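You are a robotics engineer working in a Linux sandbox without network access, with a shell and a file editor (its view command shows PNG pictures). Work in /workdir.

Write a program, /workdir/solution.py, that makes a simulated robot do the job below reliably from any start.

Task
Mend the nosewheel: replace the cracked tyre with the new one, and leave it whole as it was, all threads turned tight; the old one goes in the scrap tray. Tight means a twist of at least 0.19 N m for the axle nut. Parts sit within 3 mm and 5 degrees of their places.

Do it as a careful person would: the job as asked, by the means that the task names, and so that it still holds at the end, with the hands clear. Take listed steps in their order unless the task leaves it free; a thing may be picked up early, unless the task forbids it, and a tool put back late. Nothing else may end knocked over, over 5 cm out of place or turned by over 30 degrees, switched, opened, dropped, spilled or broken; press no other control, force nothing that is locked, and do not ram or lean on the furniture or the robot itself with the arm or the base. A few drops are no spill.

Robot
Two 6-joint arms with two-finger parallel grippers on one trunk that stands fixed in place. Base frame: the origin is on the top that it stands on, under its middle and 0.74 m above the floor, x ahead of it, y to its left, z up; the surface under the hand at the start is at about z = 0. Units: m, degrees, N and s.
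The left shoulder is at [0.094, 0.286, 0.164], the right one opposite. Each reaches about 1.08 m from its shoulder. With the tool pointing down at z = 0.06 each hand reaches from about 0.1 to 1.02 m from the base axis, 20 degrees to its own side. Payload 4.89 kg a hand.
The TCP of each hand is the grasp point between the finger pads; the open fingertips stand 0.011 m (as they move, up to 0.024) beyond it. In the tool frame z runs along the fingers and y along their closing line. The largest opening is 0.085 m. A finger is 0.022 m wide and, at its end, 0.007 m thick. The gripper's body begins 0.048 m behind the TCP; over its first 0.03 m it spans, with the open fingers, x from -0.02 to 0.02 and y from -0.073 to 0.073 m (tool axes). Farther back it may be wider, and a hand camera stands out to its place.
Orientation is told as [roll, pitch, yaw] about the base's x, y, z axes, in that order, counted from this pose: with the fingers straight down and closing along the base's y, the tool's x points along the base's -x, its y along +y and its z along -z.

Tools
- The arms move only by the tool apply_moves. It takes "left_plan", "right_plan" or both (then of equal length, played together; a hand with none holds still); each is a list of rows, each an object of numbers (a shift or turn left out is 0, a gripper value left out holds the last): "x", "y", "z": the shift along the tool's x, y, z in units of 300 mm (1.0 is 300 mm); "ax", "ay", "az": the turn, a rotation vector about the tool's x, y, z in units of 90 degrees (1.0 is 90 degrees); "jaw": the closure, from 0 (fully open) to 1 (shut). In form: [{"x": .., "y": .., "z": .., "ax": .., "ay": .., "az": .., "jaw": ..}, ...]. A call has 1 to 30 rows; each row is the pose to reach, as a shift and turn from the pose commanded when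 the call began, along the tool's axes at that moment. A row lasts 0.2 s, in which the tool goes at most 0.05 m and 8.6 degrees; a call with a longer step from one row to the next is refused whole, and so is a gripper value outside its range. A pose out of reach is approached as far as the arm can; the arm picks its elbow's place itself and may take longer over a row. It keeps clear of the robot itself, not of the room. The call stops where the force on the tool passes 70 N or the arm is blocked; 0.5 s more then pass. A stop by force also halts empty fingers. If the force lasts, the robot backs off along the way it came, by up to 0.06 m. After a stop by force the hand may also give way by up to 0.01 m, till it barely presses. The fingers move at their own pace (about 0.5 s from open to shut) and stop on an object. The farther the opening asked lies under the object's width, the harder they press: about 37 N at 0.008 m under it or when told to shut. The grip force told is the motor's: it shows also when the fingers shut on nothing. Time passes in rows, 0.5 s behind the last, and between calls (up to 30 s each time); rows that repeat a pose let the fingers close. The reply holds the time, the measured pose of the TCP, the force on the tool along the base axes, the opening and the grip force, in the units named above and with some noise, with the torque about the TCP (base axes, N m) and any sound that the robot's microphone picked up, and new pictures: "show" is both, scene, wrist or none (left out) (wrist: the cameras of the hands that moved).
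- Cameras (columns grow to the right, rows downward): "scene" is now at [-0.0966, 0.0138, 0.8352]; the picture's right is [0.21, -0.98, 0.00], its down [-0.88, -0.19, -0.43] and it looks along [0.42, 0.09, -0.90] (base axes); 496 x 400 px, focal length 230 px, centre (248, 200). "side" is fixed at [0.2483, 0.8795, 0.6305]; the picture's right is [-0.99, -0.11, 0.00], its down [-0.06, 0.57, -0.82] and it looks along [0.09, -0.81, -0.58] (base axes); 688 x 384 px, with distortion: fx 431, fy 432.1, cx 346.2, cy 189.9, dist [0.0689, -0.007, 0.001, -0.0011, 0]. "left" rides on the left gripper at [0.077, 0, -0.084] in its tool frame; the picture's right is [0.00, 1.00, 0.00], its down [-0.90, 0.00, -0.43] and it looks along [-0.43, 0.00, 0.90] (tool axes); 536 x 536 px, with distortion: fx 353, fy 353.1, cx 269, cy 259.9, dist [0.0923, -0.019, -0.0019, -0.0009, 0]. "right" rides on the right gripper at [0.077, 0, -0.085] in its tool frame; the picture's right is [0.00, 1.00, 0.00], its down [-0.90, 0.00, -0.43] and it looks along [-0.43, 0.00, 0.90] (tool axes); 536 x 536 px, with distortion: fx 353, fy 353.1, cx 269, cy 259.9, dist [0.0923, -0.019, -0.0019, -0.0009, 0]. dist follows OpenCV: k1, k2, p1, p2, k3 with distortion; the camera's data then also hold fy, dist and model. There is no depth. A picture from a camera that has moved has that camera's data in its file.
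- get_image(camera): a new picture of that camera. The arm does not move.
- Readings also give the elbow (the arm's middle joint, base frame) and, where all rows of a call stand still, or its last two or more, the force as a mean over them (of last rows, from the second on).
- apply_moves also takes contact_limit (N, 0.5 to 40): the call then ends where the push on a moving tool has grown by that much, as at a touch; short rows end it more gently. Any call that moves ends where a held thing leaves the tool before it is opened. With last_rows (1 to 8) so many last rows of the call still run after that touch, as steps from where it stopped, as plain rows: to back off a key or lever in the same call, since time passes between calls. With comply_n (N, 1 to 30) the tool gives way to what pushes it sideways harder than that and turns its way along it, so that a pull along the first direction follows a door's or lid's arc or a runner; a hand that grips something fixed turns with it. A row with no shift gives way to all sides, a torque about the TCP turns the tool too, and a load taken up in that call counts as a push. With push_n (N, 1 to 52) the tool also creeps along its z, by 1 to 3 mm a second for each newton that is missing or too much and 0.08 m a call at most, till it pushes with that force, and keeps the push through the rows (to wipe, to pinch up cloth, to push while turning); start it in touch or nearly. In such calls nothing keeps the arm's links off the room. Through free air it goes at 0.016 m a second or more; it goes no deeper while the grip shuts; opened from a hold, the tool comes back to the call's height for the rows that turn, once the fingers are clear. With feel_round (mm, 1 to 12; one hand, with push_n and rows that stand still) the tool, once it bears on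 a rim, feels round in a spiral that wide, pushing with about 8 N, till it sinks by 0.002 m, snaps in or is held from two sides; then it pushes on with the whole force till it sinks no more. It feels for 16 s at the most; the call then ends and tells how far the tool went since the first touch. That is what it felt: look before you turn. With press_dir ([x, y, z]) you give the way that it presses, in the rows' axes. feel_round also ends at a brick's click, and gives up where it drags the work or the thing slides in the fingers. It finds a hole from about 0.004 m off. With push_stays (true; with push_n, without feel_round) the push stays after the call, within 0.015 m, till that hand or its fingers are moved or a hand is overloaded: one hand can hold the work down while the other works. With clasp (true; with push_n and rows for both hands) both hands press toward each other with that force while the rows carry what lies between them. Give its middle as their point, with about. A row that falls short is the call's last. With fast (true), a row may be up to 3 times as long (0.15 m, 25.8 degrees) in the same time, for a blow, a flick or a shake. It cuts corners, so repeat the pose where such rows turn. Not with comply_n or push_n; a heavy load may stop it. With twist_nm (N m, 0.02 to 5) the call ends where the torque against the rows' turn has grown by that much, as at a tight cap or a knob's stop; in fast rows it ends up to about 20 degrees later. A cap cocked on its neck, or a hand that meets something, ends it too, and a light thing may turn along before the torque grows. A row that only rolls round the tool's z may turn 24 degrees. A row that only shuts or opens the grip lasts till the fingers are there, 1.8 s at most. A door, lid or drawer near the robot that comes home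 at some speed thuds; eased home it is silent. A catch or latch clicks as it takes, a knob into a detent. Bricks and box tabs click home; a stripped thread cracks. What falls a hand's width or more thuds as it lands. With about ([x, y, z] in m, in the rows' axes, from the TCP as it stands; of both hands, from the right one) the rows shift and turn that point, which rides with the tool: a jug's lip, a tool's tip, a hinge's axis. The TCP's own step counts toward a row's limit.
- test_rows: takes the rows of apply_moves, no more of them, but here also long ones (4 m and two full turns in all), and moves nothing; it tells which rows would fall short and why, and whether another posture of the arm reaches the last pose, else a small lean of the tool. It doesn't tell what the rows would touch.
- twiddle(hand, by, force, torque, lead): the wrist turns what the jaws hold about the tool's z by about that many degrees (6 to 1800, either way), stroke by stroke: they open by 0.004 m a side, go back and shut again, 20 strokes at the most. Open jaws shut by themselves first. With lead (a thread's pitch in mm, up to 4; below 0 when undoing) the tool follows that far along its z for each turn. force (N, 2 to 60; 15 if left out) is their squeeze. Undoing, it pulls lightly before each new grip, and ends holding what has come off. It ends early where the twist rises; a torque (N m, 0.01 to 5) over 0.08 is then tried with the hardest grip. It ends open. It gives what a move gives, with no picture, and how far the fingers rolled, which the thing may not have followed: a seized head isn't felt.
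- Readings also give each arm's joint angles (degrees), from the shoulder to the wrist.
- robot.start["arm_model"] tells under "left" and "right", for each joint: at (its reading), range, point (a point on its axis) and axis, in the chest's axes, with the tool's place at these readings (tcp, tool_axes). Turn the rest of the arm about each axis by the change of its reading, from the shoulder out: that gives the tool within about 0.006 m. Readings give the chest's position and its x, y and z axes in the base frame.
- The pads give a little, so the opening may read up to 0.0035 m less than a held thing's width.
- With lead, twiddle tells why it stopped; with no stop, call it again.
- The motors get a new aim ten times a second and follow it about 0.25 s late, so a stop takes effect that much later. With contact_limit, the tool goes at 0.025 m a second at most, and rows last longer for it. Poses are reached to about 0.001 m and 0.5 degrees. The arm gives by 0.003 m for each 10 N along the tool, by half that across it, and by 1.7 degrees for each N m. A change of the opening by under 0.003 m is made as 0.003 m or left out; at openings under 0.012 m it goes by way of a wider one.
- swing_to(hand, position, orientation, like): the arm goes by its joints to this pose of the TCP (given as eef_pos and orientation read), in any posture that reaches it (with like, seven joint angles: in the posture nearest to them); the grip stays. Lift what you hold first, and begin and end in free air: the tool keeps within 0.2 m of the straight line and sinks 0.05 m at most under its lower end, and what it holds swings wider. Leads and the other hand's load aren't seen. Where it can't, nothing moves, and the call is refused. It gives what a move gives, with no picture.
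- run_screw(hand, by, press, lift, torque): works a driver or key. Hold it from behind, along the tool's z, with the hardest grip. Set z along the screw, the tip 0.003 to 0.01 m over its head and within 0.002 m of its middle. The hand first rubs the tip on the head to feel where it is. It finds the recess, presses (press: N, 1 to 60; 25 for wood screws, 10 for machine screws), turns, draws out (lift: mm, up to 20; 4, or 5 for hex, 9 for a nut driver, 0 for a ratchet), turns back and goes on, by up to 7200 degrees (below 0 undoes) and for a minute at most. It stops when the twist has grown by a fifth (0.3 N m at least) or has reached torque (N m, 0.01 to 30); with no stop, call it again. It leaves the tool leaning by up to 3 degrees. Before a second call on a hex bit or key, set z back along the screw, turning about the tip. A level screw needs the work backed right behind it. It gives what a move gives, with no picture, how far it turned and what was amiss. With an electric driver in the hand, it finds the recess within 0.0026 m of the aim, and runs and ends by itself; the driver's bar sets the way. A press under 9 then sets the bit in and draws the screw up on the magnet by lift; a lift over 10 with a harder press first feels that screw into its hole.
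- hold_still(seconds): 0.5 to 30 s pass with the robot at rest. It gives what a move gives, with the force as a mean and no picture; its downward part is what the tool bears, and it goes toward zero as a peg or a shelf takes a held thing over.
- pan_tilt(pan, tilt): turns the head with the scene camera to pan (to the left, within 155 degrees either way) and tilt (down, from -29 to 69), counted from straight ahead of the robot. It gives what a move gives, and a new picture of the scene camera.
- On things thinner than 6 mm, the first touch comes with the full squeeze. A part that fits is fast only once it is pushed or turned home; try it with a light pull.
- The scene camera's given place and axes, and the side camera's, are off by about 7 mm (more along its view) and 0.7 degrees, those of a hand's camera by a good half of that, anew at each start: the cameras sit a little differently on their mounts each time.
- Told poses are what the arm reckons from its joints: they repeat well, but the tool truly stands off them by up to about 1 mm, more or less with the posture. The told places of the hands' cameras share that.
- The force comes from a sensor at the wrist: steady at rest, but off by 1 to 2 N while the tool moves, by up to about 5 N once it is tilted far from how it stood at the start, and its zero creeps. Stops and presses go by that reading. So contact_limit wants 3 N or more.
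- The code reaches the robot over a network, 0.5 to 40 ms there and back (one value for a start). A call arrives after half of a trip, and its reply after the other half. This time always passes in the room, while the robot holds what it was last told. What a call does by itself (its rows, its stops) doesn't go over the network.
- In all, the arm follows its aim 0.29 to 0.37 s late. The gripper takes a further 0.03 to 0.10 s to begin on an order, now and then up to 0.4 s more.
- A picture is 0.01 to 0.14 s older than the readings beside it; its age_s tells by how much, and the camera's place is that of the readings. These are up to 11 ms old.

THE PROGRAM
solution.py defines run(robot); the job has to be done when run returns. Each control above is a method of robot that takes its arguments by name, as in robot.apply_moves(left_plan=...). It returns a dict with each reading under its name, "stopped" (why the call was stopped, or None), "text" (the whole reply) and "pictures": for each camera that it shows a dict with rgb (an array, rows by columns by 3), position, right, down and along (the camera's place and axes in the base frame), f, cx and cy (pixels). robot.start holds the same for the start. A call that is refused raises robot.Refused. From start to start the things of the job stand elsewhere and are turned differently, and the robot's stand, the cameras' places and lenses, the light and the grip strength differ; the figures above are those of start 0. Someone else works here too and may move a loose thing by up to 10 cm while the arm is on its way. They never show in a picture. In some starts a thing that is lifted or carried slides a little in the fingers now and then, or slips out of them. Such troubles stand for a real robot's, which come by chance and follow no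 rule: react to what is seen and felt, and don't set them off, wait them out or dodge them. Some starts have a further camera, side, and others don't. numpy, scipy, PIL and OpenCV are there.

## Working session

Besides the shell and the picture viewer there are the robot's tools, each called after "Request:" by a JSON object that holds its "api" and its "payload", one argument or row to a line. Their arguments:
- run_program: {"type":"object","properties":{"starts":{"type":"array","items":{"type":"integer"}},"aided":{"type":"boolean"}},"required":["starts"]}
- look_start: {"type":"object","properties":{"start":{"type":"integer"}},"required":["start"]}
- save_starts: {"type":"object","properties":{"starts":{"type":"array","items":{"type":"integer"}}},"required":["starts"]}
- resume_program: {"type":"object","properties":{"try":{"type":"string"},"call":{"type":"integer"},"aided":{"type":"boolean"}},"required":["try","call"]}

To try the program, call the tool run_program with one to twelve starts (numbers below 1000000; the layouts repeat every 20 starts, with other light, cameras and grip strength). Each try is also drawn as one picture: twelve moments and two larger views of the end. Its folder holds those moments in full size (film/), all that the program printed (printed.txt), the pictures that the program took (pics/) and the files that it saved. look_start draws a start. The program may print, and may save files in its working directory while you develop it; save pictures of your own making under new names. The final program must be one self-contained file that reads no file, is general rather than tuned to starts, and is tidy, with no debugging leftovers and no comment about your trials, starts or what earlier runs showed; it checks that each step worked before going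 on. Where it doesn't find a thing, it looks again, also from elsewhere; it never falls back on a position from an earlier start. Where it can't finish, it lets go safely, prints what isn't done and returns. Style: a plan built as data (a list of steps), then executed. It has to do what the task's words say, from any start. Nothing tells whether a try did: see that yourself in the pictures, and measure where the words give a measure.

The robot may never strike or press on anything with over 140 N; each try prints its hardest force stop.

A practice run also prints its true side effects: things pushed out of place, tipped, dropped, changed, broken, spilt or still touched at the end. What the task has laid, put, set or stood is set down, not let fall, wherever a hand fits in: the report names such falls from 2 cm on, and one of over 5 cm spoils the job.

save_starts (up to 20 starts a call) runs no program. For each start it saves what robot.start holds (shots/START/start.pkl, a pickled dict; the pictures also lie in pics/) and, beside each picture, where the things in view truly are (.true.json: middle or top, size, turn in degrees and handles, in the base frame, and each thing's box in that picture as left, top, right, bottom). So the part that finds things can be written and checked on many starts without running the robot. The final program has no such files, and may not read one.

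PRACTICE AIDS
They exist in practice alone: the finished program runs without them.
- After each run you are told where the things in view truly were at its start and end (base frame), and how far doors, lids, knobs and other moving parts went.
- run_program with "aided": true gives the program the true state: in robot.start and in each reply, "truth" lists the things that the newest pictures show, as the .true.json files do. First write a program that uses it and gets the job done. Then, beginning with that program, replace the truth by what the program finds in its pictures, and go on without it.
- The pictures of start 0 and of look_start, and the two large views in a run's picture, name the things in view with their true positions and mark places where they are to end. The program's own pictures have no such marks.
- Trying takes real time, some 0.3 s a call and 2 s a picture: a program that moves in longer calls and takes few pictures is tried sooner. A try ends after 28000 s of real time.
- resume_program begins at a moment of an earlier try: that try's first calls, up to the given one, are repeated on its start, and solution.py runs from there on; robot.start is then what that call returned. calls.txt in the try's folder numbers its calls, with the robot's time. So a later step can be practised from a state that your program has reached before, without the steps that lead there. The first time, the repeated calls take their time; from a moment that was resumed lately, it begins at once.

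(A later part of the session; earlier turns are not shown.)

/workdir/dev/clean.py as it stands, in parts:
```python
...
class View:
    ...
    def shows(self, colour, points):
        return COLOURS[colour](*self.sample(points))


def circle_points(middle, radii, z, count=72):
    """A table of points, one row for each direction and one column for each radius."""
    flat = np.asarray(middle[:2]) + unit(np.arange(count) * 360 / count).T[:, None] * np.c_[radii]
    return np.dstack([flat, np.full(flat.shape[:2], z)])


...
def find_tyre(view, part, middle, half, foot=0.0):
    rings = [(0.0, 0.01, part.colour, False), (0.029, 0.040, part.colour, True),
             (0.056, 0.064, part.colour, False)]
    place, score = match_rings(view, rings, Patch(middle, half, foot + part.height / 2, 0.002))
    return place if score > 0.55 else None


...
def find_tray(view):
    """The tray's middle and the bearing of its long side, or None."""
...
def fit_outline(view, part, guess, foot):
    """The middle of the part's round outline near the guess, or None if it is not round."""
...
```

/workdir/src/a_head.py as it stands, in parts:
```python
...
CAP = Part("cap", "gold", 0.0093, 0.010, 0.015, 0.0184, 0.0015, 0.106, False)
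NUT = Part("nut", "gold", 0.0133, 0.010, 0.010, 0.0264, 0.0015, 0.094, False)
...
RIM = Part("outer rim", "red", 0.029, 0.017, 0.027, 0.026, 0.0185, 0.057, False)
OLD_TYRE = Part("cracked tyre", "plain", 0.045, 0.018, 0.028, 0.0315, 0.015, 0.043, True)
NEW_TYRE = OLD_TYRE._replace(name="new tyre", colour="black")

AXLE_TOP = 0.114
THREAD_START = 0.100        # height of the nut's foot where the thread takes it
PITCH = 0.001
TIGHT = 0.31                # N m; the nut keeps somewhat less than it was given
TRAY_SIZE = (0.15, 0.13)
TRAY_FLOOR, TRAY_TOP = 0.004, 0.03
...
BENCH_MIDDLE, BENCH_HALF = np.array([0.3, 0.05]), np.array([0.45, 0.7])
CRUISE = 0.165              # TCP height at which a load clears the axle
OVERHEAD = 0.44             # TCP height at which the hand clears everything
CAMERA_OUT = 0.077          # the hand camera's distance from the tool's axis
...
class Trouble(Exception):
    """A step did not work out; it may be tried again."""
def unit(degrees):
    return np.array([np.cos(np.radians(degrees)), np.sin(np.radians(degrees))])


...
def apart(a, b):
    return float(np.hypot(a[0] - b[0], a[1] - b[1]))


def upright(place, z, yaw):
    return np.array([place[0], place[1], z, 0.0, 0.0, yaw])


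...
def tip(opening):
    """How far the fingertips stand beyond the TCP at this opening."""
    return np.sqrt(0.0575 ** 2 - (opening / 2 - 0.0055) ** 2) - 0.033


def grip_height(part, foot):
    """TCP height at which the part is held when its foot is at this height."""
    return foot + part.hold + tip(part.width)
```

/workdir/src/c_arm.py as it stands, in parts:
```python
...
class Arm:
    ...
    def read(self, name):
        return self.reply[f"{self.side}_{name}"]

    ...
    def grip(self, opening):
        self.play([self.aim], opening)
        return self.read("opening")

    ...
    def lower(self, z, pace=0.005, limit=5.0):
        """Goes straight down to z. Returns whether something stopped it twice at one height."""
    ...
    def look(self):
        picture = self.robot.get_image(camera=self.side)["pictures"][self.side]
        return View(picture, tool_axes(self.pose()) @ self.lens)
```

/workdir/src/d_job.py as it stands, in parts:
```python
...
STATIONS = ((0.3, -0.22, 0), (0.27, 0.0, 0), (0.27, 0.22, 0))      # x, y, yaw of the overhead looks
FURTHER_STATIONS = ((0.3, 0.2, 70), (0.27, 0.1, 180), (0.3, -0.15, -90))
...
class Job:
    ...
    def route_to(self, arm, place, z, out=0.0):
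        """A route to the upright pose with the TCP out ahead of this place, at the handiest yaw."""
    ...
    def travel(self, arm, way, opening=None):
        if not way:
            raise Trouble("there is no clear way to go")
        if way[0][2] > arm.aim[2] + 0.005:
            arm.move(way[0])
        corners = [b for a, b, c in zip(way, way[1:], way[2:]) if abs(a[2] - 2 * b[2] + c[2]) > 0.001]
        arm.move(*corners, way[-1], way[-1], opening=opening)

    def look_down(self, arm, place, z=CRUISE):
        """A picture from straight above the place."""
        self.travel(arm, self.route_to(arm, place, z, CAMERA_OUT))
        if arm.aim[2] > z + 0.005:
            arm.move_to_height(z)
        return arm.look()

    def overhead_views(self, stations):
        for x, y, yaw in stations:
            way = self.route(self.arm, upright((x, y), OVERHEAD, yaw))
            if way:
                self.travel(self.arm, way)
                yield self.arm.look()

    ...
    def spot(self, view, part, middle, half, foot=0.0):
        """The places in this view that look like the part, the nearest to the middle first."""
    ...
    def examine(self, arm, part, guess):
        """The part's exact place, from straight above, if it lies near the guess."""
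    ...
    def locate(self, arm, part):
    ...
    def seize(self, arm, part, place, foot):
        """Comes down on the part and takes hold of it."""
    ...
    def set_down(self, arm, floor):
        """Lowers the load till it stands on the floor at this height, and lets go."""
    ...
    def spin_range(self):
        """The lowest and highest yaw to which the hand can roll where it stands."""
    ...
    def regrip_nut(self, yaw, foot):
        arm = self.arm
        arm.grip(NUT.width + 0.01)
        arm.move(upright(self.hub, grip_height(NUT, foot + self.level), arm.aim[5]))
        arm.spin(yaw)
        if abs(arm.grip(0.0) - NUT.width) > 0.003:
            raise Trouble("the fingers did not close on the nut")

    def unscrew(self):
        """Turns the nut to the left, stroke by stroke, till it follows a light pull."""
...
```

```bash
cd /workdir && cat src/d_job.py
```

```text
# ---------------------------------------------------------------- the job

STATIONS = ((0.3, -0.22, 0), (0.27, 0.0, 0), (0.27, 0.22, 0))      # x, y, yaw of the overhead looks
FURTHER_STATIONS = ((0.3, 0.2, 70), (0.27, 0.1, 180), (0.3, -0.15, -90))
FOLDED = (0.253, 0.66, [-10.0, 0.0, 45.0, 35.0, 90.0, 0.0])        # out, height, joints 2 to 7
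PARKED = (0.588, 0.43, [15.0, 0.0, 60.0, 75.0, 90.0, 0.0])


class Job:
    def __init__(self, robot):
        self.robot = robot
        self.left, self.arm = Arm(robot, "left"), Arm(robot, "right")
        self.hub = self.leaflet = self.tray = None
        self.level = 0.0            # what the told heights at the wheel are off by
        self.stack = [OLD_TYRE, RIM, SPACER, NUT, CAP]
        self.places = {}            # where the loose parts were last known to lie
        self.bench = Patch(BENCH_MIDDLE, BENCH_HALF, 0.0, 0.005)
        self.room = None            # for each point of the bench: how far the bare mat reaches

    # ---- finding a way

    def clear(self, arm, pose, wheel=True):
        """Whether the arm at this pose keeps off the leaflet and the wheel."""
        balls = arm.balls(pose)
        if balls is None:
            return False
        flat, z, radii = balls[:, :2], balls[:, 2], balls[:, 3]
        gaps = [np.full(1, 1.0)]
        if self.leaflet:
            foot, lean = self.leaflet
            back, across = (flat - foot) @ unit(lean), abs((flat - foot) @ unit(lean + 90))
            before = (z * LEAFLET_LEAN - back * LEAFLET_TOP) / np.hypot(LEAFLET_LEAN, LEAFLET_TOP)
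            off = np.max([before, back - LEAFLET_DEPTH, z - LEAFLET_TOP, 0 * z], axis=0)
            gaps.append(np.hypot(off, np.maximum(across - LEAFLET_HALF, 0)) - radii - 0.007)
        if wheel and self.hub is not None:
            out = np.linalg.norm(flat - self.hub, axis=1)
            for radius, top in ((0.046, 0.075), (0.015, 0.121 if CAP in self.stack else AXLE_TOP)):
                gaps.append(np.hypot(np.maximum(out - radius, 0), np.maximum(z - top, 0)) - radii)
        return np.concatenate(gaps).min() > 0.008

    def route(self, arm, goal):
        """The lowest clear way that ends over the goal and can go on down to it, or None."""
        on_axle = self.hub is not None and apart(goal, self.hub) < 0.005
        if not self.clear(arm, goal, wheel=not on_axle):
            return None
        for height in np.arange(CRUISE, OVERHEAD, 0.05):
            way = [arm.aim.copy()] + between(arm.aim, goal, 0.03, 15.0)
            for pose in way:
                pose[2] = min(max(pose[2], height), arm.ceiling(pose))
            descent = between(way[-1], goal, 0.03, 15.0)
            if all(self.clear(arm, pose) for pose in way[1:]) and \
                    all(self.clear(arm, pose, wheel=not on_axle) for pose in descent):
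                return way if arm.reaches(way + [goal]) else None
        return None

    def route_to(self, arm, place, z, out=0.0):
        """A route to the upright pose with the TCP out ahead of this place, at the handiest yaw."""
        yaws = arm.heading(place) + np.arange(-165, 166, 15)
        for yaw in sorted(yaws, key=lambda yaw: abs(yaw - arm.aim[5])):
            goal = upright(place + out * unit(yaw), z, yaw)
            way = abs(yaw - arm.heading(goal)) < 168 and self.route(arm, goal)
            if way:
                return way
        return None

    def travel(self, arm, way, opening=None):
        if not way:
            raise Trouble("there is no clear way to go")
        if way[0][2] > arm.aim[2] + 0.005:
            arm.move(way[0])
        corners = [b for a, b, c in zip(way, way[1:], way[2:]) if abs(a[2] - 2 * b[2] + c[2]) > 0.001]
        arm.move(*corners, way[-1], way[-1], opening=opening)

    def look_down(self, arm, place, z=CRUISE):
        """A picture from straight above the place."""
        self.travel(arm, self.route_to(arm, place, z, CAMERA_OUT))
        if arm.aim[2] > z + 0.005:
            arm.move_to_height(z)
        return arm.look()

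    def overhead_views(self, stations):
        for x, y, yaw in stations:
            way = self.route(self.arm, upright((x, y), OVERHEAD, yaw))
            if way:
                self.travel(self.arm, way)
                yield self.arm.look()

    def head_view(self):
        middle = BENCH_MIDDLE if self.hub is None else self.hub
        reply = self.robot.pan_tilt(pan=float(bearing(middle + [0.2, 0.0])), tilt=64.0)
        return View(reply["pictures"]["scene"])

    def wide_views(self):
        """Pictures of the bench from one place after another."""
        yield self.head_view()
        yield from self.overhead_views(STATIONS + FURTHER_STATIONS)

    # ---- getting ready

    def raise_hands(self):
        for arm in (self.arm, self.left):
            arm.move_to_height(OVERHEAD)
        self.left.swing(self.left.sense * self.left.read("joint angles")[0], *FOLDED)

    def find_wheel(self):
        self.hub = find_wheel(View(self.robot.start["pictures"]["scene"]))
        if self.hub is None:
            self.hub = next((hub for hub in map(find_wheel, self.wide_views()) if hub is not None), None)
        if self.hub is None:
            raise Trouble("the wheel is not in sight")

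    def park_left_arm(self):
        """Turns the left arm backward, the way round on which its shoulder misses the wheel."""
        arm = self.left
        heading, to_hub = arm.sense * arm.read("joint angles")[0], self.hub - arm.base
        in_the_way = np.linalg.norm(to_hub) < 0.235 and bearing(to_hub) < heading - 90
        goal = 165.0 if in_the_way else -165.0
        for step in np.linspace(heading, goal, 5)[1:]:
            arm.swing(step, *FOLDED)
        arm.swing(goal, *PARKED)

    def survey(self):
        """Finds the leaflet, the tray, the new tyre and the bare parts of the mat."""
        views = list(self.overhead_views(STATIONS))
        self.leaflet = find_leaflet(views)
        if not self.leaflet:
            views += self.overhead_views(FURTHER_STATIONS)
            self.leaflet = find_leaflet(views + [self.head_view()])
        bare = np.any([view.shows("mat", self.bench.points) for view in views], axis=0)
        self.room = cv2.distanceTransform(np.uint8(bare), cv2.DIST_L2, 5) * self.bench.step
        for view in views:
            self.tray = self.tray or find_tray(view)
            for place in self.spot(view, NEW_TYRE, BENCH_MIDDLE, BENCH_HALF):
                self.places.setdefault(NEW_TYRE, place)

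    def calibrate(self, arm, part, guess, foot):
        """Looks down on the part from all round: this gives its place and the camera's offset."""
        terms, seen = [], []
        for offset in (-135, -45, 45, 135, 90, 0, -90):
            yaw = arm.heading(guess) + offset
            way = self.route(arm, upright(guess + CAMERA_OUT * unit(yaw), CRUISE + foot + part.brim - 0.01, yaw))
            if len(seen) == 4 or not way:
                continue
            self.travel(arm, way)
            view = arm.look()
            for place in self.spot(view, part, guess, part.radius + 0.04, foot)[:1]:
                place = fit_outline(view, part, place, foot)
                if place is not None:
                    guess = guess if seen else place
                    terms.append(np.c_[np.eye(2), -tool_axes(arm.pose())[:2, :2]])
                    seen.append(place)
        if len(seen) < 3:
            raise Trouble(f"the {part.name} was not seen well from three sides")
        terms, seen = np.concatenate(terms), np.concatenate(seen)
        fit = np.linalg.lstsq(terms, seen, rcond=None)[0]
        if abs(terms @ fit - seen).max() > 0.001:
            raise Trouble(f"the views of the {part.name} disagree")
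        arm.lens[:2] += fit[2:]
        return fit[:2]

    def measure_wheel(self):
        self.hub = self.calibrate(self.arm, RIM, self.hub, RIM.seat)
        self.level = self.feel_top(CAP)
        if abs(self.level) > 0.006:
            self.level = 0.0
            raise Trouble("the cap's top was not felt where it was seen")

    # ---- finding loose parts

    def spot(self, view, part, middle, half, foot=0.0):
        """The places in this view that look like the part, the nearest to the middle first."""
        if part.ring:
            places = [place for place in [find_tyre(view, part, middle, half, foot)] if place is not None]
        else:
            places = find_small(view, part, middle, half, foot)
        others = [place for other, place in self.places.items() if other != part]
        places = [place for place in places if all(apart(place, other) > 0.012 for other in others)]
        return sorted(places, key=lambda place: apart(place, middle))

    def examine(self, arm, part, guess):
        """The part's exact place, from straight above, if it lies near the guess."""
        for _ in range(3):
            view = self.look_down(arm, guess)
            places = self.spot(view, part, guess, 0.16)
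            if not places:
                return None
            guess = places[0]
            if apart(guess, view.position) < 0.012:
                return fit_outline(view, part, guess, 0.0)
        return None

    def locate(self, arm, part):
        def guesses():
            if part in self.places:
                yield self.places[part]
            for view in self.wide_views():
                yield from self.spot(view, part, BENCH_MIDDLE, BENCH_HALF)

        for guess in guesses():
            place = self.examine(arm, part, guess) if self.route_to(arm, guess, CRUISE, CAMERA_OUT) else None
            if place is not None:
                self.places[part] = place
                return place
        raise Trouble(f"the {part.name} is not in sight")

    # ---- gripping and laying down

    def seize(self, arm, part, place, foot):
        """Comes down on the part and takes hold of it."""
        z = grip_height(part, foot)
        self.travel(arm, self.route_to(arm, place, z), NARROW if part.ring else part.width + 0.016)
        if arm.lower(z, limit=6):
            raise Trouble(f"the fingers met something above the {part.name}")
        width = arm.grip(part.width if part.ring else 0.0)
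        if abs(width - part.width) > 0.003:
            raise Trouble(f"the fingers did not close on the {part.name}")
        arm.load = part

    def check_load(self, arm):
        part = arm.load
        if part.ring:
            pose = arm.pose()
            points = circle_points(pose, [0.031, 0.035, 0.039], pose[2] - tip(part.width) + 0.011)
            facing = (points[:, 0, :2] - pose[:2]) @ -unit(pose[5]) > 0.02
            held = arm.look().shows(part.colour, points[facing]).mean() > 0.6
        else:
            held = abs(arm.read("opening") - part.width) < 0.003
        if not held:
            raise Trouble(f"the {part.name} is not in the hand as it should be")

    def release(self, arm):
        arm.grip(NARROW if arm.load.ring else arm.load.width + 0.016)
        arm.load = None

    def withdraw(self, arm):
        arm.move_to_height(arm.aim[2] + 0.025, pace=0.01)
        arm.move_to_height(max(arm.aim[2], min(CRUISE, arm.ceiling(arm.aim))))

    def set_down(self, arm, floor):
        """Lowers the load till it stands on the floor at this height, and lets go."""
        part = arm.load
        z = grip_height(part, floor)
        if not arm.lower(z + 0.012, limit=6):
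            arm.lower(z - 0.008, pace=0.0015, limit=3.5)
        if arm.pose()[2] > z + 0.008:
            self.withdraw(arm)
            raise Trouble(f"something lies where the {part.name} was to go")
        self.places[part] = arm.pose()[:2]
        self.release(arm)
        self.withdraw(arm)

    def lay_aside(self, arm):
        """Lays the load on bare mat, as near to the wheel as leaves room to work."""
        part, flat = arm.load, self.bench.points[..., :2]
        need = max(0.045, part.radius + 0.02)
        distance = np.linalg.norm(flat - self.hub, axis=2)
        free = (self.room > need) & (distance > need + 0.07)
        for other, place in self.places.items():
            if other != part:
                free &= np.linalg.norm(flat - place, axis=2) > other.radius + need + 0.01
        while free.any():
            place = flat[free][np.argmin(distance[free])]
            way = self.route_to(arm, place, grip_height(part, 0.0))
            if way:
                self.travel(arm, way)
                self.room[np.linalg.norm(flat - place, axis=2) < 0.02] = 0.0
                self.set_down(arm, 0.0)
                return
            free &= np.linalg.norm(flat - place, axis=2) > 0.025
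        raise Trouble(f"there is no room for the {part.name}")

    def pick_up(self, arm, part):
        self.seize(arm, part, self.locate(arm, part), 0.0)
        self.withdraw(arm)
        self.check_load(arm)

    # ---- work at the axle

    def seat_height(self, part):
        return grip_height(part, part.seat + self.level)

    def feel_top(self, part):
        """By how much the part's top on the axle stands higher than it should."""
        arm, opening = self.arm, 0.0 if part is CAP else 0.012
        z = part.seat + part.height + self.level + tip(opening)
        self.travel(arm, self.route_to(arm, self.hub, z), opening)
        if not arm.lower(z + 0.008):
            arm.lower(z - 0.008, pace=0.001, limit=3)
        excess = arm.pose()[2] - z
        self.withdraw(arm)
        return excess

    def spin_range(self):
        """The lowest and highest yaw to which the hand can roll where it stands."""
        arm, ends = self.arm, []
        for side in (-1, 1):
            for extent in range(160, -161, -20):
                way = between(arm.aim, upright(arm.aim, arm.aim[2], arm.heading(arm.aim) + side * extent), 1.0, 20.0)
                if all(self.clear(arm, pose, wheel=False) for pose in way) and arm.reaches(way):
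                    break
            ends.append(way[-1][5])
        if ends[1] - ends[0] < 50:
            raise Trouble("the hand has no room to turn the nut")
        return ends

    def regrip_nut(self, yaw, foot):
        arm = self.arm
        arm.grip(NUT.width + 0.01)
        arm.move(upright(self.hub, grip_height(NUT, foot + self.level), arm.aim[5]))
        arm.spin(yaw)
        if abs(arm.grip(0.0) - NUT.width) > 0.003:
            raise Trouble("the fingers did not close on the nut")

    def unscrew(self):
        """Turns the nut to the left, stroke by stroke, till it follows a light pull."""
        arm, foot = self.arm, NUT.seat
        low, high = self.spin_range()
        for _ in range(int(14 * 360 / (high - low))):
            self.regrip_nut(low, foot)
            arm.spin(high, lead=PITCH)
            foot = min(foot + PITCH * (high - low) / 360, THREAD_START)
            slack = arm.rest()
            arm.move_to_height(arm.aim[2] + 0.003)
            if slack - arm.rest() < 3.0:
                return
            arm.move_to_height(arm.aim[2] - 0.003)
        raise Trouble("the nut does not come off its thread")

    def screw_on(self):
        """Turns the held nut to the right till it bears on the spacer."""
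        arm, turned = self.arm, 0.0
        low, high = self.spin_range()
        while turned < 10 * 360:
            start = arm.aim[5]
            arm.move(upright(self.hub, arm.pose()[2] - 0.001, start))
            bears = arm.spin(low, lead=PITCH, pace=12.0, twist_nm=0.1)
            turned += start - arm.aim[5]
            if bears:
                return
            self.regrip_nut(high, max(THREAD_START - PITCH * turned / 360, NUT.seat))
        raise Trouble("the nut does not take the thread")

    def take_off(self, part):
        """Takes the uppermost part off the axle."""
        arm = self.arm
        self.seize(arm, part, self.hub, part.seat + self.level)
        if part is NUT:
            self.unscrew()
        arm.move_to_height(arm.aim[2] + 0.018, pace=0.001 if part is CAP else 0.004)
        arm.move_to_height(CRUISE, pace=0.012, contact_limit=15)
        self.check_load(arm)
        self.stack.remove(part)

    def thread_on(self, part, foot):
        """Lowers the held part over the axle till its foot is at this height."""
        arm, z = self.arm, grip_height(part, foot + self.level)
        entry = grip_height(part, AXLE_TOP + self.level)
        self.travel(arm, self.route_to(arm, self.hub, z))
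        arm.lower(entry + 0.006)
        arm.lower(z - 0.004, pace=0.0015, limit=4)
        if arm.pose()[2] > z + 0.0025:
            arm.play([arm.aim] * 3, push_n=6, feel_round=4)
            arm.lower(z - 0.004, pace=0.0015, limit=4)
        if arm.pose()[2] > z + 0.0025:
            self.withdraw(arm)
            raise Trouble(f"the {part.name} does not go down the axle")

    # ---- the steps of the plan

    def remove(self, part):
        if part in self.stack:
            self.take_off(part)
            self.lay_aside(self.arm)

    def scrap(self, part):
        arm = self.arm
        self.tray = find_tray(self.look_down(arm, self.tray[0], 0.3))
        if part in self.stack:
            self.take_off(part)
        else:
            self.pick_up(arm, part)
        self.travel(arm, self.route_to(arm, self.tray[0], grip_height(part, TRAY_FLOOR)))
        self.check_load(arm)
        self.set_down(arm, TRAY_FLOOR)

    def fit(self, part):
        arm = self.arm
        self.pick_up(arm, part)
        self.thread_on(part, {NUT: THREAD_START, CAP: CAP.seat + 0.002}.get(part, part.seat))
        del self.places[part]
        self.stack.append(part)
        if part is NUT:
            self.screw_on()
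        self.release(arm)
        self.withdraw(arm)

    def tighten(self, part):
        arm = self.arm
        self.seize(arm, part, self.hub, part.seat + self.level)
        low, high = self.spin_range()
        self.regrip_nut(min(high, low + 200), part.seat)
        arm.rest()
        zero = arm.read("moment")[2]
        arm.spin(arm.aim[5] - 60, pace=2.0, twist_nm=0.7 * TIGHT)
        twist = 0.0
        for _ in range(15):
            arm.spin(arm.aim[5] - 2.5)
            twist = max(twist, arm.read("moment")[2] - zero)
            if twist >= TIGHT:
                break
        self.release(arm)
        self.withdraw(arm)
        if twist < 0.8 * TIGHT:
            raise Trouble("the nut is not tight")
        if abs(self.feel_top(part)) > 0.0015:
            raise Trouble("the nut is not down on the spacer")

    def press_home(self, part):
        arm = self.arm
        z = part.seat + part.height + self.level + tip(0.0)
        self.travel(arm, self.route_to(arm, self.hub, z), 0.0)
        arm.lower(z - 0.002, pace=0.002)
        for _ in range(16):
            arm.move_to_height(arm.aim[2] - 0.0015)
            if arm.heard("snap") or arm.read("force")[2] > 50:
                break
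        self.withdraw(arm)
        if abs(self.feel_top(part)) > 0.0008:
            raise Trouble("the cap is not home")

    def stand_clear(self):
        arm = self.arm
        if arm.load:
            self.release(arm)
        arm.move_to_height(min(0.3, arm.ceiling(arm.aim)), pace=0.02)


PLAN = [
    ("raise the hands", Job.raise_hands),
    ("find the wheel", Job.find_wheel),
    ("fold the left arm away", Job.park_left_arm),
    ("survey the bench", Job.survey),
    ("measure the wheel", Job.measure_wheel),
    ("pull the cap off", Job.remove, CAP),
    ("unscrew the nut", Job.remove, NUT),
    ("lift the spacer off", Job.remove, SPACER),
    ("lift the outer rim off", Job.remove, RIM),
    ("put the cracked tyre into the tray", Job.scrap, OLD_TYRE),
    ("fit the new tyre", Job.fit, NEW_TYRE),
    ("fit the outer rim", Job.fit, RIM),
    ("fit the spacer", Job.fit, SPACER),
    ("screw the nut on", Job.fit, NUT),
    ("tighten the nut", Job.tighten, NUT),
    ("set the cap on", Job.fit, CAP),
    ("press the cap home", Job.press_home, CAP),
]


def run(robot):
    job = Job(robot)
    for index, (title, step, *arguments) in enumerate(PLAN):
        try:
            step(job, *arguments)
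        except (Trouble, robot.Refused) as trouble:
            print(f"Could not {title}: {trouble}")
            print("Not done:", "; ".join(entry[0] for entry in PLAN[index:]))
            break
    else:
        print("The nosewheel is mended.")
    job.stand_clear()
```

```bash
cd /workdir && ls dev runs && cat dev/build.sh dev/debug.py dev/lg.sh dev/truth.py dev/mont.py dev/tv.py
```

```text
dev:
build.sh
clean.py
col.py
col2.py
col3.py
debug.py
kin.py
leaf.py
lg.sh
lib0.py
mont.py
show.sh
truth.py
tv.py

runs:
002_start0
003_start0
004_start0
005_start0
006_start0
007_start0
008_start0
009_start0
010_start0
011_start0
012_start1
012_start10
012_start12
012_start16
012_start2
012_start5
013_start16
013_start17
013_start19
013_start9
015_start3
015_start7
016_start0
016_start2
017_start0
#!/bin/bash
cd /workdir; cat src/[a-z]_*.py > dev/clean.py
if [ "$1" = clean ]; then cp dev/clean.py solution.py; else cat dev/clean.py "$@" dev/debug.py > solution.py; fi
python3 -m pyflakes dev/clean.py 2>/dev/null; python3 -c "import runpy,os; os.chdir('/tmp'); runpy.run_path('/workdir/solution.py')"; wc -l dev/clean.py


# ======== development wrapper
import time as _time, traceback as _tb
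_LOG = open('log.txt', 'w')
def _log(*a):
    print(*a, file=_LOG, flush=True)
def _f(v, n=1):
    return ' '.join(f'{x:.{n}f}' for x in v)
class _Proxy:
    def __init__(s, r):
        s._r = r; s.start = r.start; s.Refused = r.Refused; s.n = 0; s.pics = 0
    def __getattr__(s, name):
        def call(**kw):
            s.n += 1
            try: l = getattr(s._r, name)(**kw)
            except s.Refused as e:
                _log(f'   #{s.n} {name} REFUSED {e}'); raise
            if name == 'test_rows':
                if 'short' in l['text']: _log(f'   #{s.n} test', l['text'][:150])
                return l
            if name in ('get_image', 'pan_tilt'):
                s.pics += 1
                T = ['%s[%s]t%s' % (t['name'], _f(np.array(t['centre'])*1e3, 0), t.get('tilt')) for t in l.get('truth') or [] if 'centre' in t and t['name'] not in ('leaflet', 'duct tape')]
                _log(f'   #{s.n} PIC {s.pics}', *T); return l
            h = 'left' if 'left_plan' in kw or kw.get('hand') == 'left' else 'right'
            opt = ' '.join(f'{k[:5]}={v:.3g}' for k, v in kw.items() if isinstance(v, (int, float)))
            ex = [x for x in l['text'].split('\n') if not x.startswith(('t:', 'left_', 'right_', 'chest', 'head pan')) and 'joints allow' not in x and x != l['stopped']]
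            _log(f"   #{s.n} {h[0]} t{l['t']} p[{_f(np.array(l[h+'_eef_pos'])*1e3)}] o[{_f(l[h+'_orientation'])}] F[{_f(l[h+'_force'])}] Mz{l[h+'_moment'][2]} w{l[h+'_opening']*1e3:.1f} g{l[h+'_finger_force']:.0f} {opt}", 'STOP ' + l['stopped'].split(':', 1)[-1][:45] if l['stopped'] else '', ' | '.join(ex))
            return l
        return call
def _show(v):
    if isinstance(v, Part): return v.name
    if isinstance(v, (Arm,)): return v.side
    if isinstance(v, np.ndarray): return '[' + _f(v.ravel()[:3]*1e3) + ']'
    if isinstance(v, float): return f'{v:.4f}'
    if isinstance(v, (list, tuple)): return '(' + ','.join(_show(x) for x in v[:4]) + ')'
    if isinstance(v, (View, Job)) or callable(v): return ''
    return str(v)
def _trace(owner, name, fn):
    def w(*a, **k):
        _log(f'>{name}', *[_show(x) for x in a])
        try: r = fn(*a, **k)
        except Trouble as e:
            _log(f'!{name}', e); raise
        if r is not None: _log(f'<{name}', _show(r))
        return r
    return w
_QUIET = ('clear', 'route', 'route_to', 'travel', 'seat_height', 'overhead_views', 'wide_views', 'withdraw', 'release', 'look_down', '__init__') + tuple(globals().get('_MORE_QUIET', ()))
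_orig = {}
for _n, _fn in list(vars(Job).items()):
    if callable(_fn) and _n not in _QUIET:
        _orig[_fn] = _trace(Job, _n, _fn); setattr(Job, _n, _orig[_fn])
PLAN = [(e[0], _orig.get(e[1], e[1]), *e[2:]) for e in PLAN]
for _n in ('fit_outline', 'find_leaflet', 'find_tray', 'find_wheel'):
    globals()[_n] = _trace(None, _n, globals()[_n])
_run = run
def run(robot):
    try: _run(_Proxy(robot))
    except Exception:
        _log(_tb.format_exc()); raise
#!/bin/bash
# lg.sh run from-pattern n
grep -A${3:-40} -m1 -E "$2" /workdir/runs/$1/log.txt | sed -E 's/the force on the tool changed by as much as/touch/; s/ conta=/ c=/' | cut -c1-${W:-135}
import json, glob, re
def truth(s):
    if isinstance(s,str): s=int(re.search(r'start(\d+)',s).group(1))
    T={}
    for f in glob.glob(f'/workdir/shots/{s%20}/pics/*.true.json'):
        for t in json.load(open(f))['things']: T[t['name']]=t
    return T
import sys, cv2, numpy as np
# usage: mont.py out cols scale files...
out, cols, sc = sys.argv[1], int(sys.argv[2]), float(sys.argv[3])
ims=[]
for f in sys.argv[4:]:
    crop=None
    if '@' in f:
        f,c=f.split('@'); crop=[int(x) for x in c.split(',')]
    im=cv2.imread(f)
    if crop: im=im[crop[1]:crop[3],crop[0]:crop[2]]
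    im=cv2.resize(im,None,fx=sc,fy=sc,interpolation=cv2.INTER_CUBIC if sc>1 else cv2.INTER_AREA)
    cv2.putText(im,'/'.join(f.split('/')[-2:])[:-4],(3,14),0,0.45,(255,255,0),1)
    ims.append(im)
h=max(i.shape[0] for i in ims); w=max(i.shape[1] for i in ims)
rows=(len(ims)+cols-1)//cols
M=np.zeros((rows*h,cols*w,3),np.uint8)
for k,i in enumerate(ims):
    M[(k//cols)*h:(k//cols)*h+i.shape[0],(k%cols)*w:(k%cols)*w+i.shape[1]]=i
cv2.imwrite(out,M)
import sys, glob, pickle, time
sys.path.insert(0,'dev'); from truth import truth
exec(open('src/a_head.py').read()+open('src/b_vision.py').read())
np.set_printoptions(precision=1, suppress=True)
_mr = match_rings
def match_rings(*a):
    global SC
    p, SC = _mr(*a); return p, SC
err = lambda p,t: None if p is None else np.round((p-np.array(t[:2]))*1e3,1)
load = lambda f: View(pickle.load(open(f,'rb'))['pic'])
if 'start' in sys.argv:
  for f in sorted(glob.glob('shots/*/start.pkl')):
    s=int(f.split('/')[1]); T=truth(s); v=View(pickle.load(open(f,'rb'))['pictures']['scene'])
    w=find_wheel(v); a=SC; t=find_tyre(v,NEW_TYRE,BENCH_MIDDLE,BENCH_HALF); tr=find_tray(v)
    print(s,'wheel',err(w,T['outer rim']['centre']),f'{a:.2f}','tyre',err(t,T['tyre']['centre']),f'{SC:.2f}','tray',tr and err(tr[0],T['scrap tray'].get('top') or T['scrap tray']['centre']))
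else:
  for d in sorted(glob.glob('runs/012_start*')):
    if '16' in d: continue
    T=truth(d); vs=[load(f'{d}/{n}.pkl') for n in ('scene','sv0','sv1')]
    t0=time.time(); L=find_leaflet(vs); t=T['leaflet']; b=t['yaw']+90
    print(d,'leaflet',L and (err(L[0],np.array(t['centre'][:2])-0.0965*unit(b)),round(L[1]-b,1)),f'{time.time()-t0:.1f}s')
    for v in vs:
        w=find_wheel(v); a=SC; t=find_tyre(v,NEW_TYRE,BENCH_MIDDLE,BENCH_HALF); tr=find_tray(v)
        print('   wheel',err(w,T['outer rim']['centre']),f'{a:.2f}','tyre',err(t,T['tyre']['centre']),f'{SC:.2f}','tray',tr and (err(tr[0],T['scrap tray'].get('top') or T['scrap tray']['centre']),round(tr[1])))
    print('   ',[err(fit_outline(load(f'{d}/cal{k}.pkl'),RIM,T['outer rim']['centre'],RIM.seat),T['outer rim']['centre']) for k in range(7)])
```

View /workdir/start0/pics/000_scene.png

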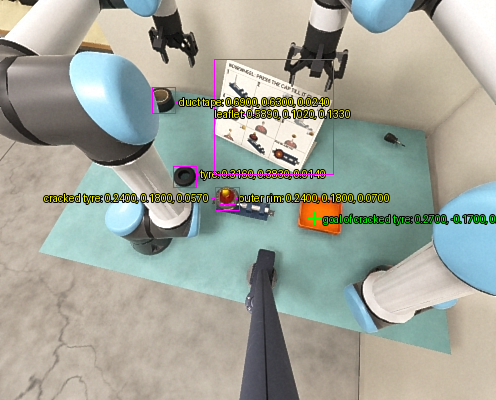

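```bash
cd /workdir && ls runs/016_start0 runs/016_start0/pics && dev/lg.sh 016_start0 ">scrap" 50; cat shots/0/pics/000_scene.true.json | head -c 3500
```

```text
runs/016_start0:
calls.txt
film
film.png
log.txt
pics
printed.txt
solution.py

runs/016_start0/pics:
000_left.json
000_left.png
000_right.json
000_right.png
000_scene.json
000_scene.png
000_side.json
000_side.png
013_right.json
013_right.png
017_right.json
017_right.png
020_right.json
020_right.png
024_right.json
024_right.png
027_right.json
027_right.png
031_right.json
031_right.png
034_right.json
034_right.png
038_right.json
038_right.png
041_right.json
041_right.png
202_right.json
202_right.png
210_right.json
210_right.png
>scrap  cracked tyre
   #169 r t250.7 p[190.8 -189.8 299.9] o[0.2 0.0 -170.4] F[0.2 -0.1 0.1] Mz-0.02 w42.0 g0   
   #170 PIC 10 tyre[316 383 14]t0 outer rim[325 96 14]t0 axle spacer[354 166 5]t0 axle nut[305 276 5]t0 axle cap[194 286 8]t0 cracked t
>find_tray 
>take_off  cracked tyre
>seize  right cracked tyre [240.8 179.4] 0.0422
   #172 r t253.6 p[240.4 179.8 164.6] o[0.1 -0.1 -164.2] F[0.3 -1.2 0.3] Mz-0.01 w13.9 g0   
   #173 r t257.7 p[240.7 178.8 81.1] o[0.1 -0.1 -164.3] F[0.1 0.0 0.9] Mz0.01 w13.9 g0 c=6  
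   #174 r t258.8 p[240.9 179.6 81.0] o[0.1 -0.1 -164.3] F[0.0 -0.4 0.5] Mz0.0 w33.1 g0   
   #175 r t260.5 p[240.9 179.8 99.2] o[0.0 -0.1 -164.3] F[0.3 -0.1 -1.2] Mz-0.02 w32.9 g0   
   #176 r t263.8 p[240.8 179.3 165.6] o[0.0 -0.1 -164.3] F[1.1 -0.7 0.1] Mz-0.02 w30.7 g0 c=15  
>check_load  right
   #177 PIC 11 inner rim[240 180 49]t0 tyre[316 383 14]t0 outer rim[325 96 14]t0 axle spacer[354 166 5]t0 axle nut[305 276 5]t0 axle ca
Traceback (most recent call last):
  File "solution.py", line 965, in run
    try: _run(_Proxy(robot))
         ~~~~^^^^^^^^^^^^^^^
  File "solution.py", line 899, in run
    step(job, *arguments)
    ~~~~^^^^^^^^^^^^^^^^^
  File "solution.py", line 949, in w
    try: r = fn(*a, **k)
             ~~^^^^^^^^^
  File "solution.py", line 818, in scrap
    self.travel(arm, self.route_to(arm, self.tray[0], grip_height(part, TRAY_FLOOR)))
                                        ~~~~~~~~~^^^
TypeError: 'NoneType' object is not subscriptable

{"time_s": 0.0, "things": [{"name": "tyre", "centre": [0.316, 0.383, 0.014], "size": [0.09, 0.09, 0.028], "yaw": 31.0, "tilt": 0, "foot_top_z": [0.0, 0.028], "box": [173, 166, 196, 187]}, {"name": "outer rim", "centre": [0.24, 0.18, 0.07], "size": [0.058, 0.058, 0.027], "yaw": -90.0, "tilt": 0, "foot_top_z": [0.057, 0.084], "box": [219, 189, 235, 204]}, {"name": "axle spacer", "centre": [0.24, 0.18, 0.089], "size": [0.018, 0.018, 0.01], "yaw": -90.0, "tilt": 0, "foot_top_z": [0.084, 0.094]}, {"name": "axle nut", "centre": [0.24, 0.18, 0.099], "size": [0.027, 0.027, 0.01], "yaw": -90.0, "tilt": 0, "foot_top_z": [0.094, 0.104]}, {"name": "axle cap", "centre": [0.24, 0.18, 0.113], "size": [0.019, 0.018, 0.015], "yaw": -90.0, "tilt": 0, "foot_top_z": [0.106, 0.121]}, {"name": "cracked tyre", "centre": [0.24, 0.18, 0.057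], "size": [0.09, 0.09, 0.028], "yaw": -90.0, "tilt": 0, "foot_top_z": [0.043, 0.071], "box": [215, 187, 239, 210]}, {"name": "scrap tray", "top": [0.27, -0.17, 0.004], "size": [0.14, 0.12], "yaw": -90.0}, {"name": "leaflet", "centre": [0.589, 0.102, 0.133], "size": [0.42, 0.193, 0.265], "yaw": -108.0, "tilt": 0, "foot_top_z": [0.0, 0.265], "box": [214, 59, 333, 174]}, {"name": "duct tape", "centre": [0.69, 0.63, 0.024], "size": [0.115, 0.115, 0.048], "yaw": -78.0, "tilt": 0, "foot_top_z": [0.0, 0.048], "box": [152, 87, 175, 113]}]}
```

```bash
cd /workdir && python3 dev/mont.py m1.png 3 0.7 runs/016_start0/pics/{017,020,024,027,202,210}_right.png; ls runs/017_start0 runs/017_start0/pics; cat runs/017_start0/printed.txt | cut -c1-200 | head -70; cat dev/lib0.py
```

```text
runs/017_start0:
calls.txt
film
film.png
pics
printed.txt
solution.py

runs/017_start0/pics:
212_right.json
212_right.png
220_right.json
220_right.png
228_right.json
228_right.png
236_right.json
236_right.png
243_right.json
243_right.png
251_right.json
251_right.png
259_right.json
259_right.png
266_right.json
266_right.png
274_right.json
274_right.png
282_right.json
282_right.png
289_right.json
289_right.png
ask 31.5 z80.9 read 33.1 F[ 0.3 -0.2  0.3] -> 32.4 slip 0.8 tilt 1 [0.24, 0.18, 0.105]
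ask 31.5 z80.9 read 32.4 F[ 0.5 -0.3  0.4] -> 32.4 slip -0.1 tilt 0 [0.24, 0.18, 0.106]
ask 28 z80.9 read 26.4 F[-0.4 -1.   0.5] -> 26.4 slip -0.2 tilt 0 [0.24, 0.18, 0.106]
ask 29.5 z80.9 read 30.0 F[0.2 0.  0.1] -> 30.0 slip 0.7 tilt 0 [0.24, 0.18, 0.105]
ask 30.5 z81.0 read 31.7 F[0.3 0.  0.4] -> 31.7 slip -0.1 tilt 0 [0.24, 0.18, 0.106]
ask 33 z81.2 read 30.7 F[ 0.4 -0.7  1.2] -> 30.5 slip -0.2 tilt 0 [0.24, 0.18, 0.106]
ask 35 z81.3 read 36.7 F[0.1 0.  0.8] -> 36.7 slip -1.3 tilt 1 [0.24, 0.18, 0.107]
ask 31.5 z83.6 read 32.4 F[ 0.4 -0.6  2.5] -> 31.2 slip 5.1 tilt 0 [0.241, 0.18, 0.098]
ask 29.5 z82.5 read 28.3 F[ 0.7 -0.5  0.4] -> 28.3 slip -0.1 tilt 0 [0.239, 0.179, 0.104]
ask 31.5 z80.8 read 32.9 F[ 0.4 -0.1  1.1] -> 32.9 slip -0.1 tilt 0 [0.24, 0.179, 0.106]
ask 29.5 z80.9 read 30.0 F[ 0.  -0.5  0.1] -> 30.0 slip 0.3 tilt 0 [0.24, 0.179, 0.106]
..........                                                                                                                                                                                              
import numpy as np, cv2, pickle
from scipy.spatial.transform import Rotation as Rot
R0 = np.diag([-1.0, 1.0, -1.0])
def rmat(rpy):
    return Rot.from_euler('xyz', rpy, degrees=True).as_matrix() @ R0
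def rpy_of(R):
    return Rot.from_matrix(R @ R0).as_euler('xyz', degrees=True)
def tip(w):
    y = 0.037 - (0.085 - w) / 2
    return 0.011 + np.sqrt(0.0575**2 - y*y) - 0.044
class A:
    def __init__(s, robot, h='right'):
        s.r = robot; s.last = robot.start; s.h = h
        if h+'_eef_pos' not in s.last: s.last = robot.hold_still(seconds=0.5)
        s.cp, s.cR = s.pose()
    def pose(s):
        return np.array(s.last[s.h+'_eef_pos']), rmat(s.last[s.h+'_orientation'])
    @property
    def F(s): return np.array(s.last[s.h+'_force'])
    def play(s, poses, jaw=None, tag='', say=True, **kw):
        rows = []
        for p, R in poses:
            a = s.cR.T @ (np.array(p) - s.cp) / 0.3
            b = (Rot.from_matrix(s.cR.T @ R).as_rotvec(degrees=True) if np.ndim(R) == 2 else np.array([0, 0, R])) / 90
            row = dict(x=a[0], y=a[1], z=a[2], ax=b[0], ay=b[1], az=b[2])
            if jaw is not None: row['jaw'] = np.clip(1 - jaw/0.085, 0, 1)
            rows.append({k: float(v) for k, v in row.items()})
        s.last = s.r.apply_moves(**{s.h+'_plan': rows}, **kw)
        if s.last['stopped'] or 'out of reach' in s.last['text'] or 'push_n' in kw:
            s.cp, s.cR = s.pose()
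        else:
            p, R = poses[-1]
            s.cp = np.array(p, float); s.cR = R if np.ndim(R) == 2 else s.cR @ Rot.from_euler('z', R, degrees=True).as_matrix()
        if say: s.say(tag)
    def go(s, p, R=None, step=0.045, ang=8.0, hold=0, **kw):
        if R is None: R = s.cR
        p = np.array(p, float); p0, Ra = s.cp, s.cR
        w = Rot.from_matrix(Ra.T @ R).as_rotvec()
        n = int(max(1, np.ceil(np.linalg.norm(p-p0)/step), np.ceil(np.degrees(np.linalg.norm(w))/ang)))
        poses = [(p0+(p-p0)*i/n, Ra @ Rot.from_rotvec(w*i/n).as_matrix()) for i in range(1, n+1)]
        poses += [poses[-1]]*hold
        for i in range(0, len(poses), 30):
            s.play(poses[i:i+30], **kw)
            if s.last['stopped']: break
    def up(s, dz, **kw):
        s.go(s.cp+[0, 0, dz], **kw)
    def roll(s, deg, dz=0.0, step=22, **kw):
        n = int(np.ceil(abs(deg)/step))
        s.play([(s.cp+[0, 0, dz*i/n], deg*i/n) for i in range(1, n+1)], tag='roll', **kw)
    def say(s, tag=''):
        l = s.last; h = s.h
        p = s.pose()[0]
        f = lambda v, n=1: ' '.join(f'{x:.{n}f}' for x in v)
        print(f"{tag} t{l['t']} p[{f(p*1e3)}] e[{f((p-s.cp)*1e3)}] o[{f(l[h+'_orientation'])}] F[{f(l[h+'_force'])}] Mz{l[h+'_moment'][2]} w{l[h+'_opening']*1e3:.1f} g{l[h+'_finger_force']:.0f}", 'STOP '+l['stopped'][:70] if l['stopped'] else '')
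        ex = [x for x in l['text'].split('\n') if not x.startswith(('t:', 'left_', 'right_', 'chest', 'head pan')) and 'joints allow' not in x and x != l['stopped']]
        if ex: print('    >>', ' | '.join(ex))
    def grip(s, opening, n=1, **kw):
        s.play([(s.cp, s.cR)]*n, jaw=opening, tag='grip', **kw)
    def snap(s, name, cam=None, names=()):
        cam = cam or s.h
        r = s.r.get_image(camera=cam)
        pic = r['pictures'][cam]
        if name:
            cv2.imwrite(name+'.png', pic['rgb'][:, :, ::-1])
            pickle.dump(dict(pic=pic, read={k: v for k, v in s.last.items() if k != 'pictures'}, truth=r.get('truth')), open(name+'.pkl', 'wb'))
        for t in r.get('truth') or []:
            if t['name'] in names:
                print('      T', t['name'], t.get('centre'), 'yaw', t.get('yaw'), 'tilt', t.get('tilt'), t.get('foot_top_z'), t.get('size'))
        return pic
def park(robot):
    h = np.radians(150)
    r = robot.swing_to(hand='left', position=[0.06+0.42*np.cos(h), 0.42+0.42*np.sin(h), 0.40], orientation=[0, 0, 150], like=[-150, 0, 0, 90, 90, 90, 0])
    print('park', r['t'], r['left_eef_pos'], r['left_joint angles'], r['stopped'])
    return r
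def true(a, name):
    r = a.r.get_image(camera='scene')
    for t in r['truth']:
        if t['name'] == name: return np.array(t['centre'])
def exact(a, p, R=None, n=3):
    a.go(p, R, say=False)
    for i in range(n):
        e = np.array(p) - a.pose()[0]
        if np.linalg.norm(e[:2]) < 0.0002: break
        a.go(a.cp + e*[1,1,0], say=False)
    a.say(f'exact{i}'); print('      off', np.round((a.pose()[0]-p)*1e3,1))
```

View /workdir/m1.png

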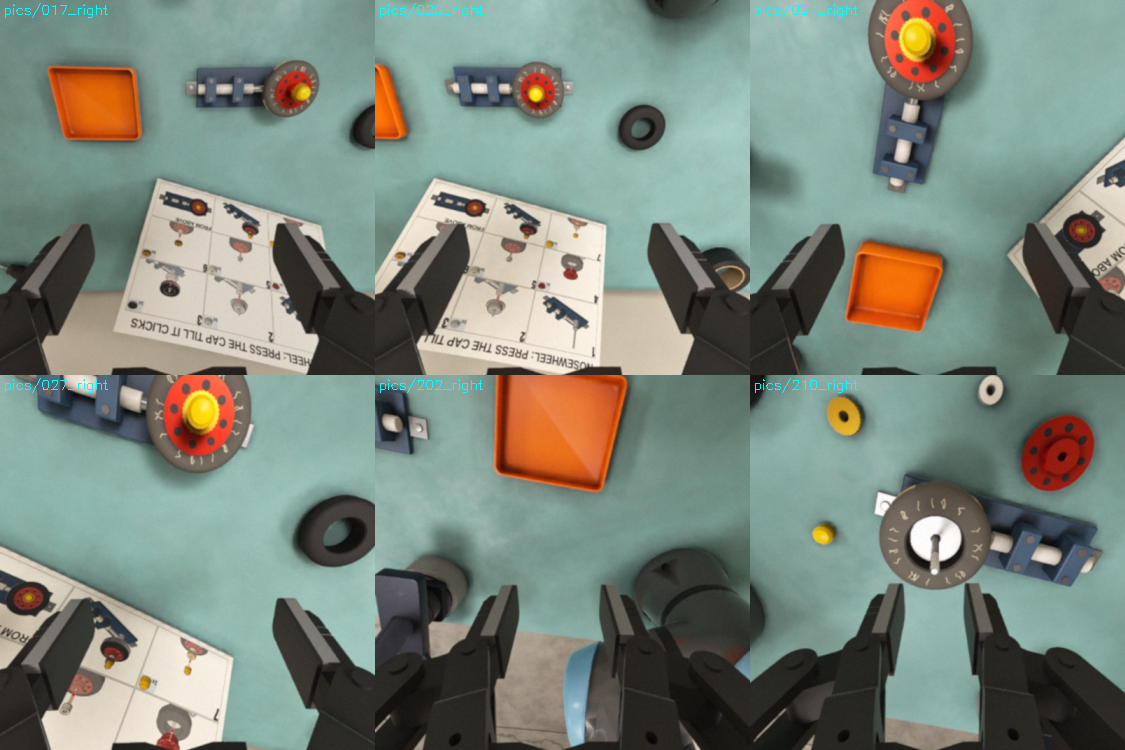

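```bash
cd /workdir && python3 - <<'EOF'
import re
def sub(path, old, new):
    s=open(path).read()
    assert s.count(old)==1, (path, old, s.count(old))
    open(path,'w').write(s.replace(old,new))
H='src/a_head.py'; J='src/d_job.py'
sub(H,'0.028, 0.0315, 0.015, 0.043, True)','0.028, 0.0295, 0.0135, 0.043, True)')
sub(H,'NEW_TYRE = OLD_TYRE._replace(name="new tyre", colour="black")','NEW_TYRE = OLD_TYRE._replace(name="new tyre", colour="black", hold=0.011)')
sub(H,'AXLE_TOP = 0.114\n','AXLE_TOP = 0.114\nINNER_RIM_TOP = 0.057\n')
sub(H,'CRUISE = 0.165 ','CRUISE = 0.170 ')
sub(H,'''def grip_height(part, foot):''','''def sight(radius):
    """How far the TCP stands from a thing of this radius for the camera to see it whole from above."""
    return CAMERA_OUT - max(radius - 0.02, 0.0)


def grip_height(part, foot):''')
sub(J,'''    def look_down(self, arm, place, z=CRUISE):
        """A picture from straight above the place."""
        self.travel(arm, self.route_to(arm, place, z, CAMERA_OUT))''','''    def look_down(self, arm, place, radius, z=CRUISE):
        """A picture from above of a thing with this radius."""
        self.travel(arm, self.route_to(arm, place, z, sight(radius)))''')
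sub(J,'upright(guess + CAMERA_OUT * unit(yaw), CRUISE','upright(guess + sight(part.radius) * unit(yaw), CRUISE')
sub(J,'''            view = self.look_down(arm, guess)
            places = self.spot(view, part, guess, 0.16)
            if not places:
                return None
            guess = places[0]
            if apart(guess, view.position) < 0.012:
                return fit_outline(view, part, guess, 0.0)
        return None''','''            way = self.route_to(arm, guess, CRUISE, sight(part.radius))
            view = way and self.look_down(arm, guess, part.radius)
            places = view and self.spot(view, part, guess, 0.16)
            if not places:
                return None
            if apart(guess, places[0]) < 0.012:
                return fit_outline(view, part, places[0], 0.0)
            guess = places[0]
        return None''')
sub(J,'self.examine(arm, part, guess) if self.route_to(arm, guess, CRUISE, CAMERA_OUT) else None','self.examine(arm, part, guess)')
sub(J,'''    # ---- gripping and laying down
''','''    def locate_tray(self):
        """Finds the tray afresh; returns the view that shows it."""
        def views():
            if self.tray:
                yield self.look_down(self.arm, self.tray[0], TRAY_SIZE[0] / 1.5, 0.33)
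            yield from self.overhead_views(STATIONS + FURTHER_STATIONS)

        for view in views():
            self.tray = find_tray(view)
            if self.tray:
                return view
        raise Trouble("the tray is not in sight")

    # ---- gripping and laying down
''')
sub(J,'''        if arm.lower(z, limit=6):
            raise Trouble(f"the fingers met something above the {part.name}")
        width = arm.grip(part.width if part.ring else 0.0)
        if abs(width - part.width) > 0.003:
            raise Trouble(f"the fingers did not close on the {part.name}")
        arm.load = part
''','''        arm.lower(z, limit=7)
        if arm.pose()[2] > z + 0.003:
            raise Trouble(f"the fingers met something above the {part.name}")
        width = arm.grip(part.width if part.ring else 0.0)
        if abs(width - part.width) > 0.003:
            raise Trouble(f"the fingers did not close on the {part.name}")
''')
sub(J,'''    def check_load(self, arm):
        part = arm.load
        if part.ring:
            pose = arm.pose()
            points = circle_points(pose, [0.031, 0.035, 0.039], pose[2] - tip(part.width) + 0.011)
            facing = (points[:, 0, :2] - pose[:2]) @ -unit(pose[5]) > 0.02
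            held = arm.look().shows(part.colour, points[facing]).mean() > 0.6
        else:
            held = abs(arm.read("opening") - part.width) < 0.003
        if not held:
            raise Trouble(f"the {part.name} is not in the hand as it should be")
''','''    def holds(self, arm):
        part, pose = arm.load, arm.pose()
        if not part.ring:
            return abs(arm.read("opening") - part.width) < 0.003
        points = circle_points(pose, [0.033, 0.036, 0.039], pose[2] - tip(part.width) + 0.011)
        facing = (points[:, 0, :2] - pose[:2]) @ -unit(pose[5]) > 0.008
        return arm.look().shows(part.colour, points[facing]).mean() > 0.7

    def check_load(self, arm):
        if not self.holds(arm):
            raise Trouble(f"the {arm.load.name} is not in the hand as it should be")
''')
sub(J,'''        self.seize(arm, part, self.locate(arm, part), 0.0)
''','''        self.seize(arm, part, self.locate(arm, part), 0.0)
        arm.load = part
''')
sub(J,'''            self.unscrew()
''','''            self.unscrew()
        arm.load = part
''')
sub(J,'''        self.tray = find_tray(self.look_down(arm, self.tray[0], 0.3))
''','''        self.locate_tray()
''')
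sub(J,'''        self.set_down(arm, TRAY_FLOOR)
''','''        self.set_down(arm, TRAY_FLOOR)
        place = find_tyre(self.locate_tray(), part, self.tray[0], 0.12, TRAY_FLOOR)
        if place is None or apart(place, self.tray[0]) > 0.035:
            raise Trouble(f"the {part.name} is not seen in the tray")
''')
sub(J,'''{NUT: THREAD_START, CAP: CAP.seat + 0.002}.get(part, part.seat))''','''{NEW_TYRE: INNER_RIM_TOP - part.hold, NUT: THREAD_START, CAP: CAP.seat + 0.002}.get(part, part.seat))''')
sub(J,'''        low, high = self.spin_range()
        self.regrip_nut(min(''','''        arm.load = part
        low, high = self.spin_range()
        self.regrip_nut(min(''')
EOF
dev/build.sh
```

```text
932 dev/clean.py
```

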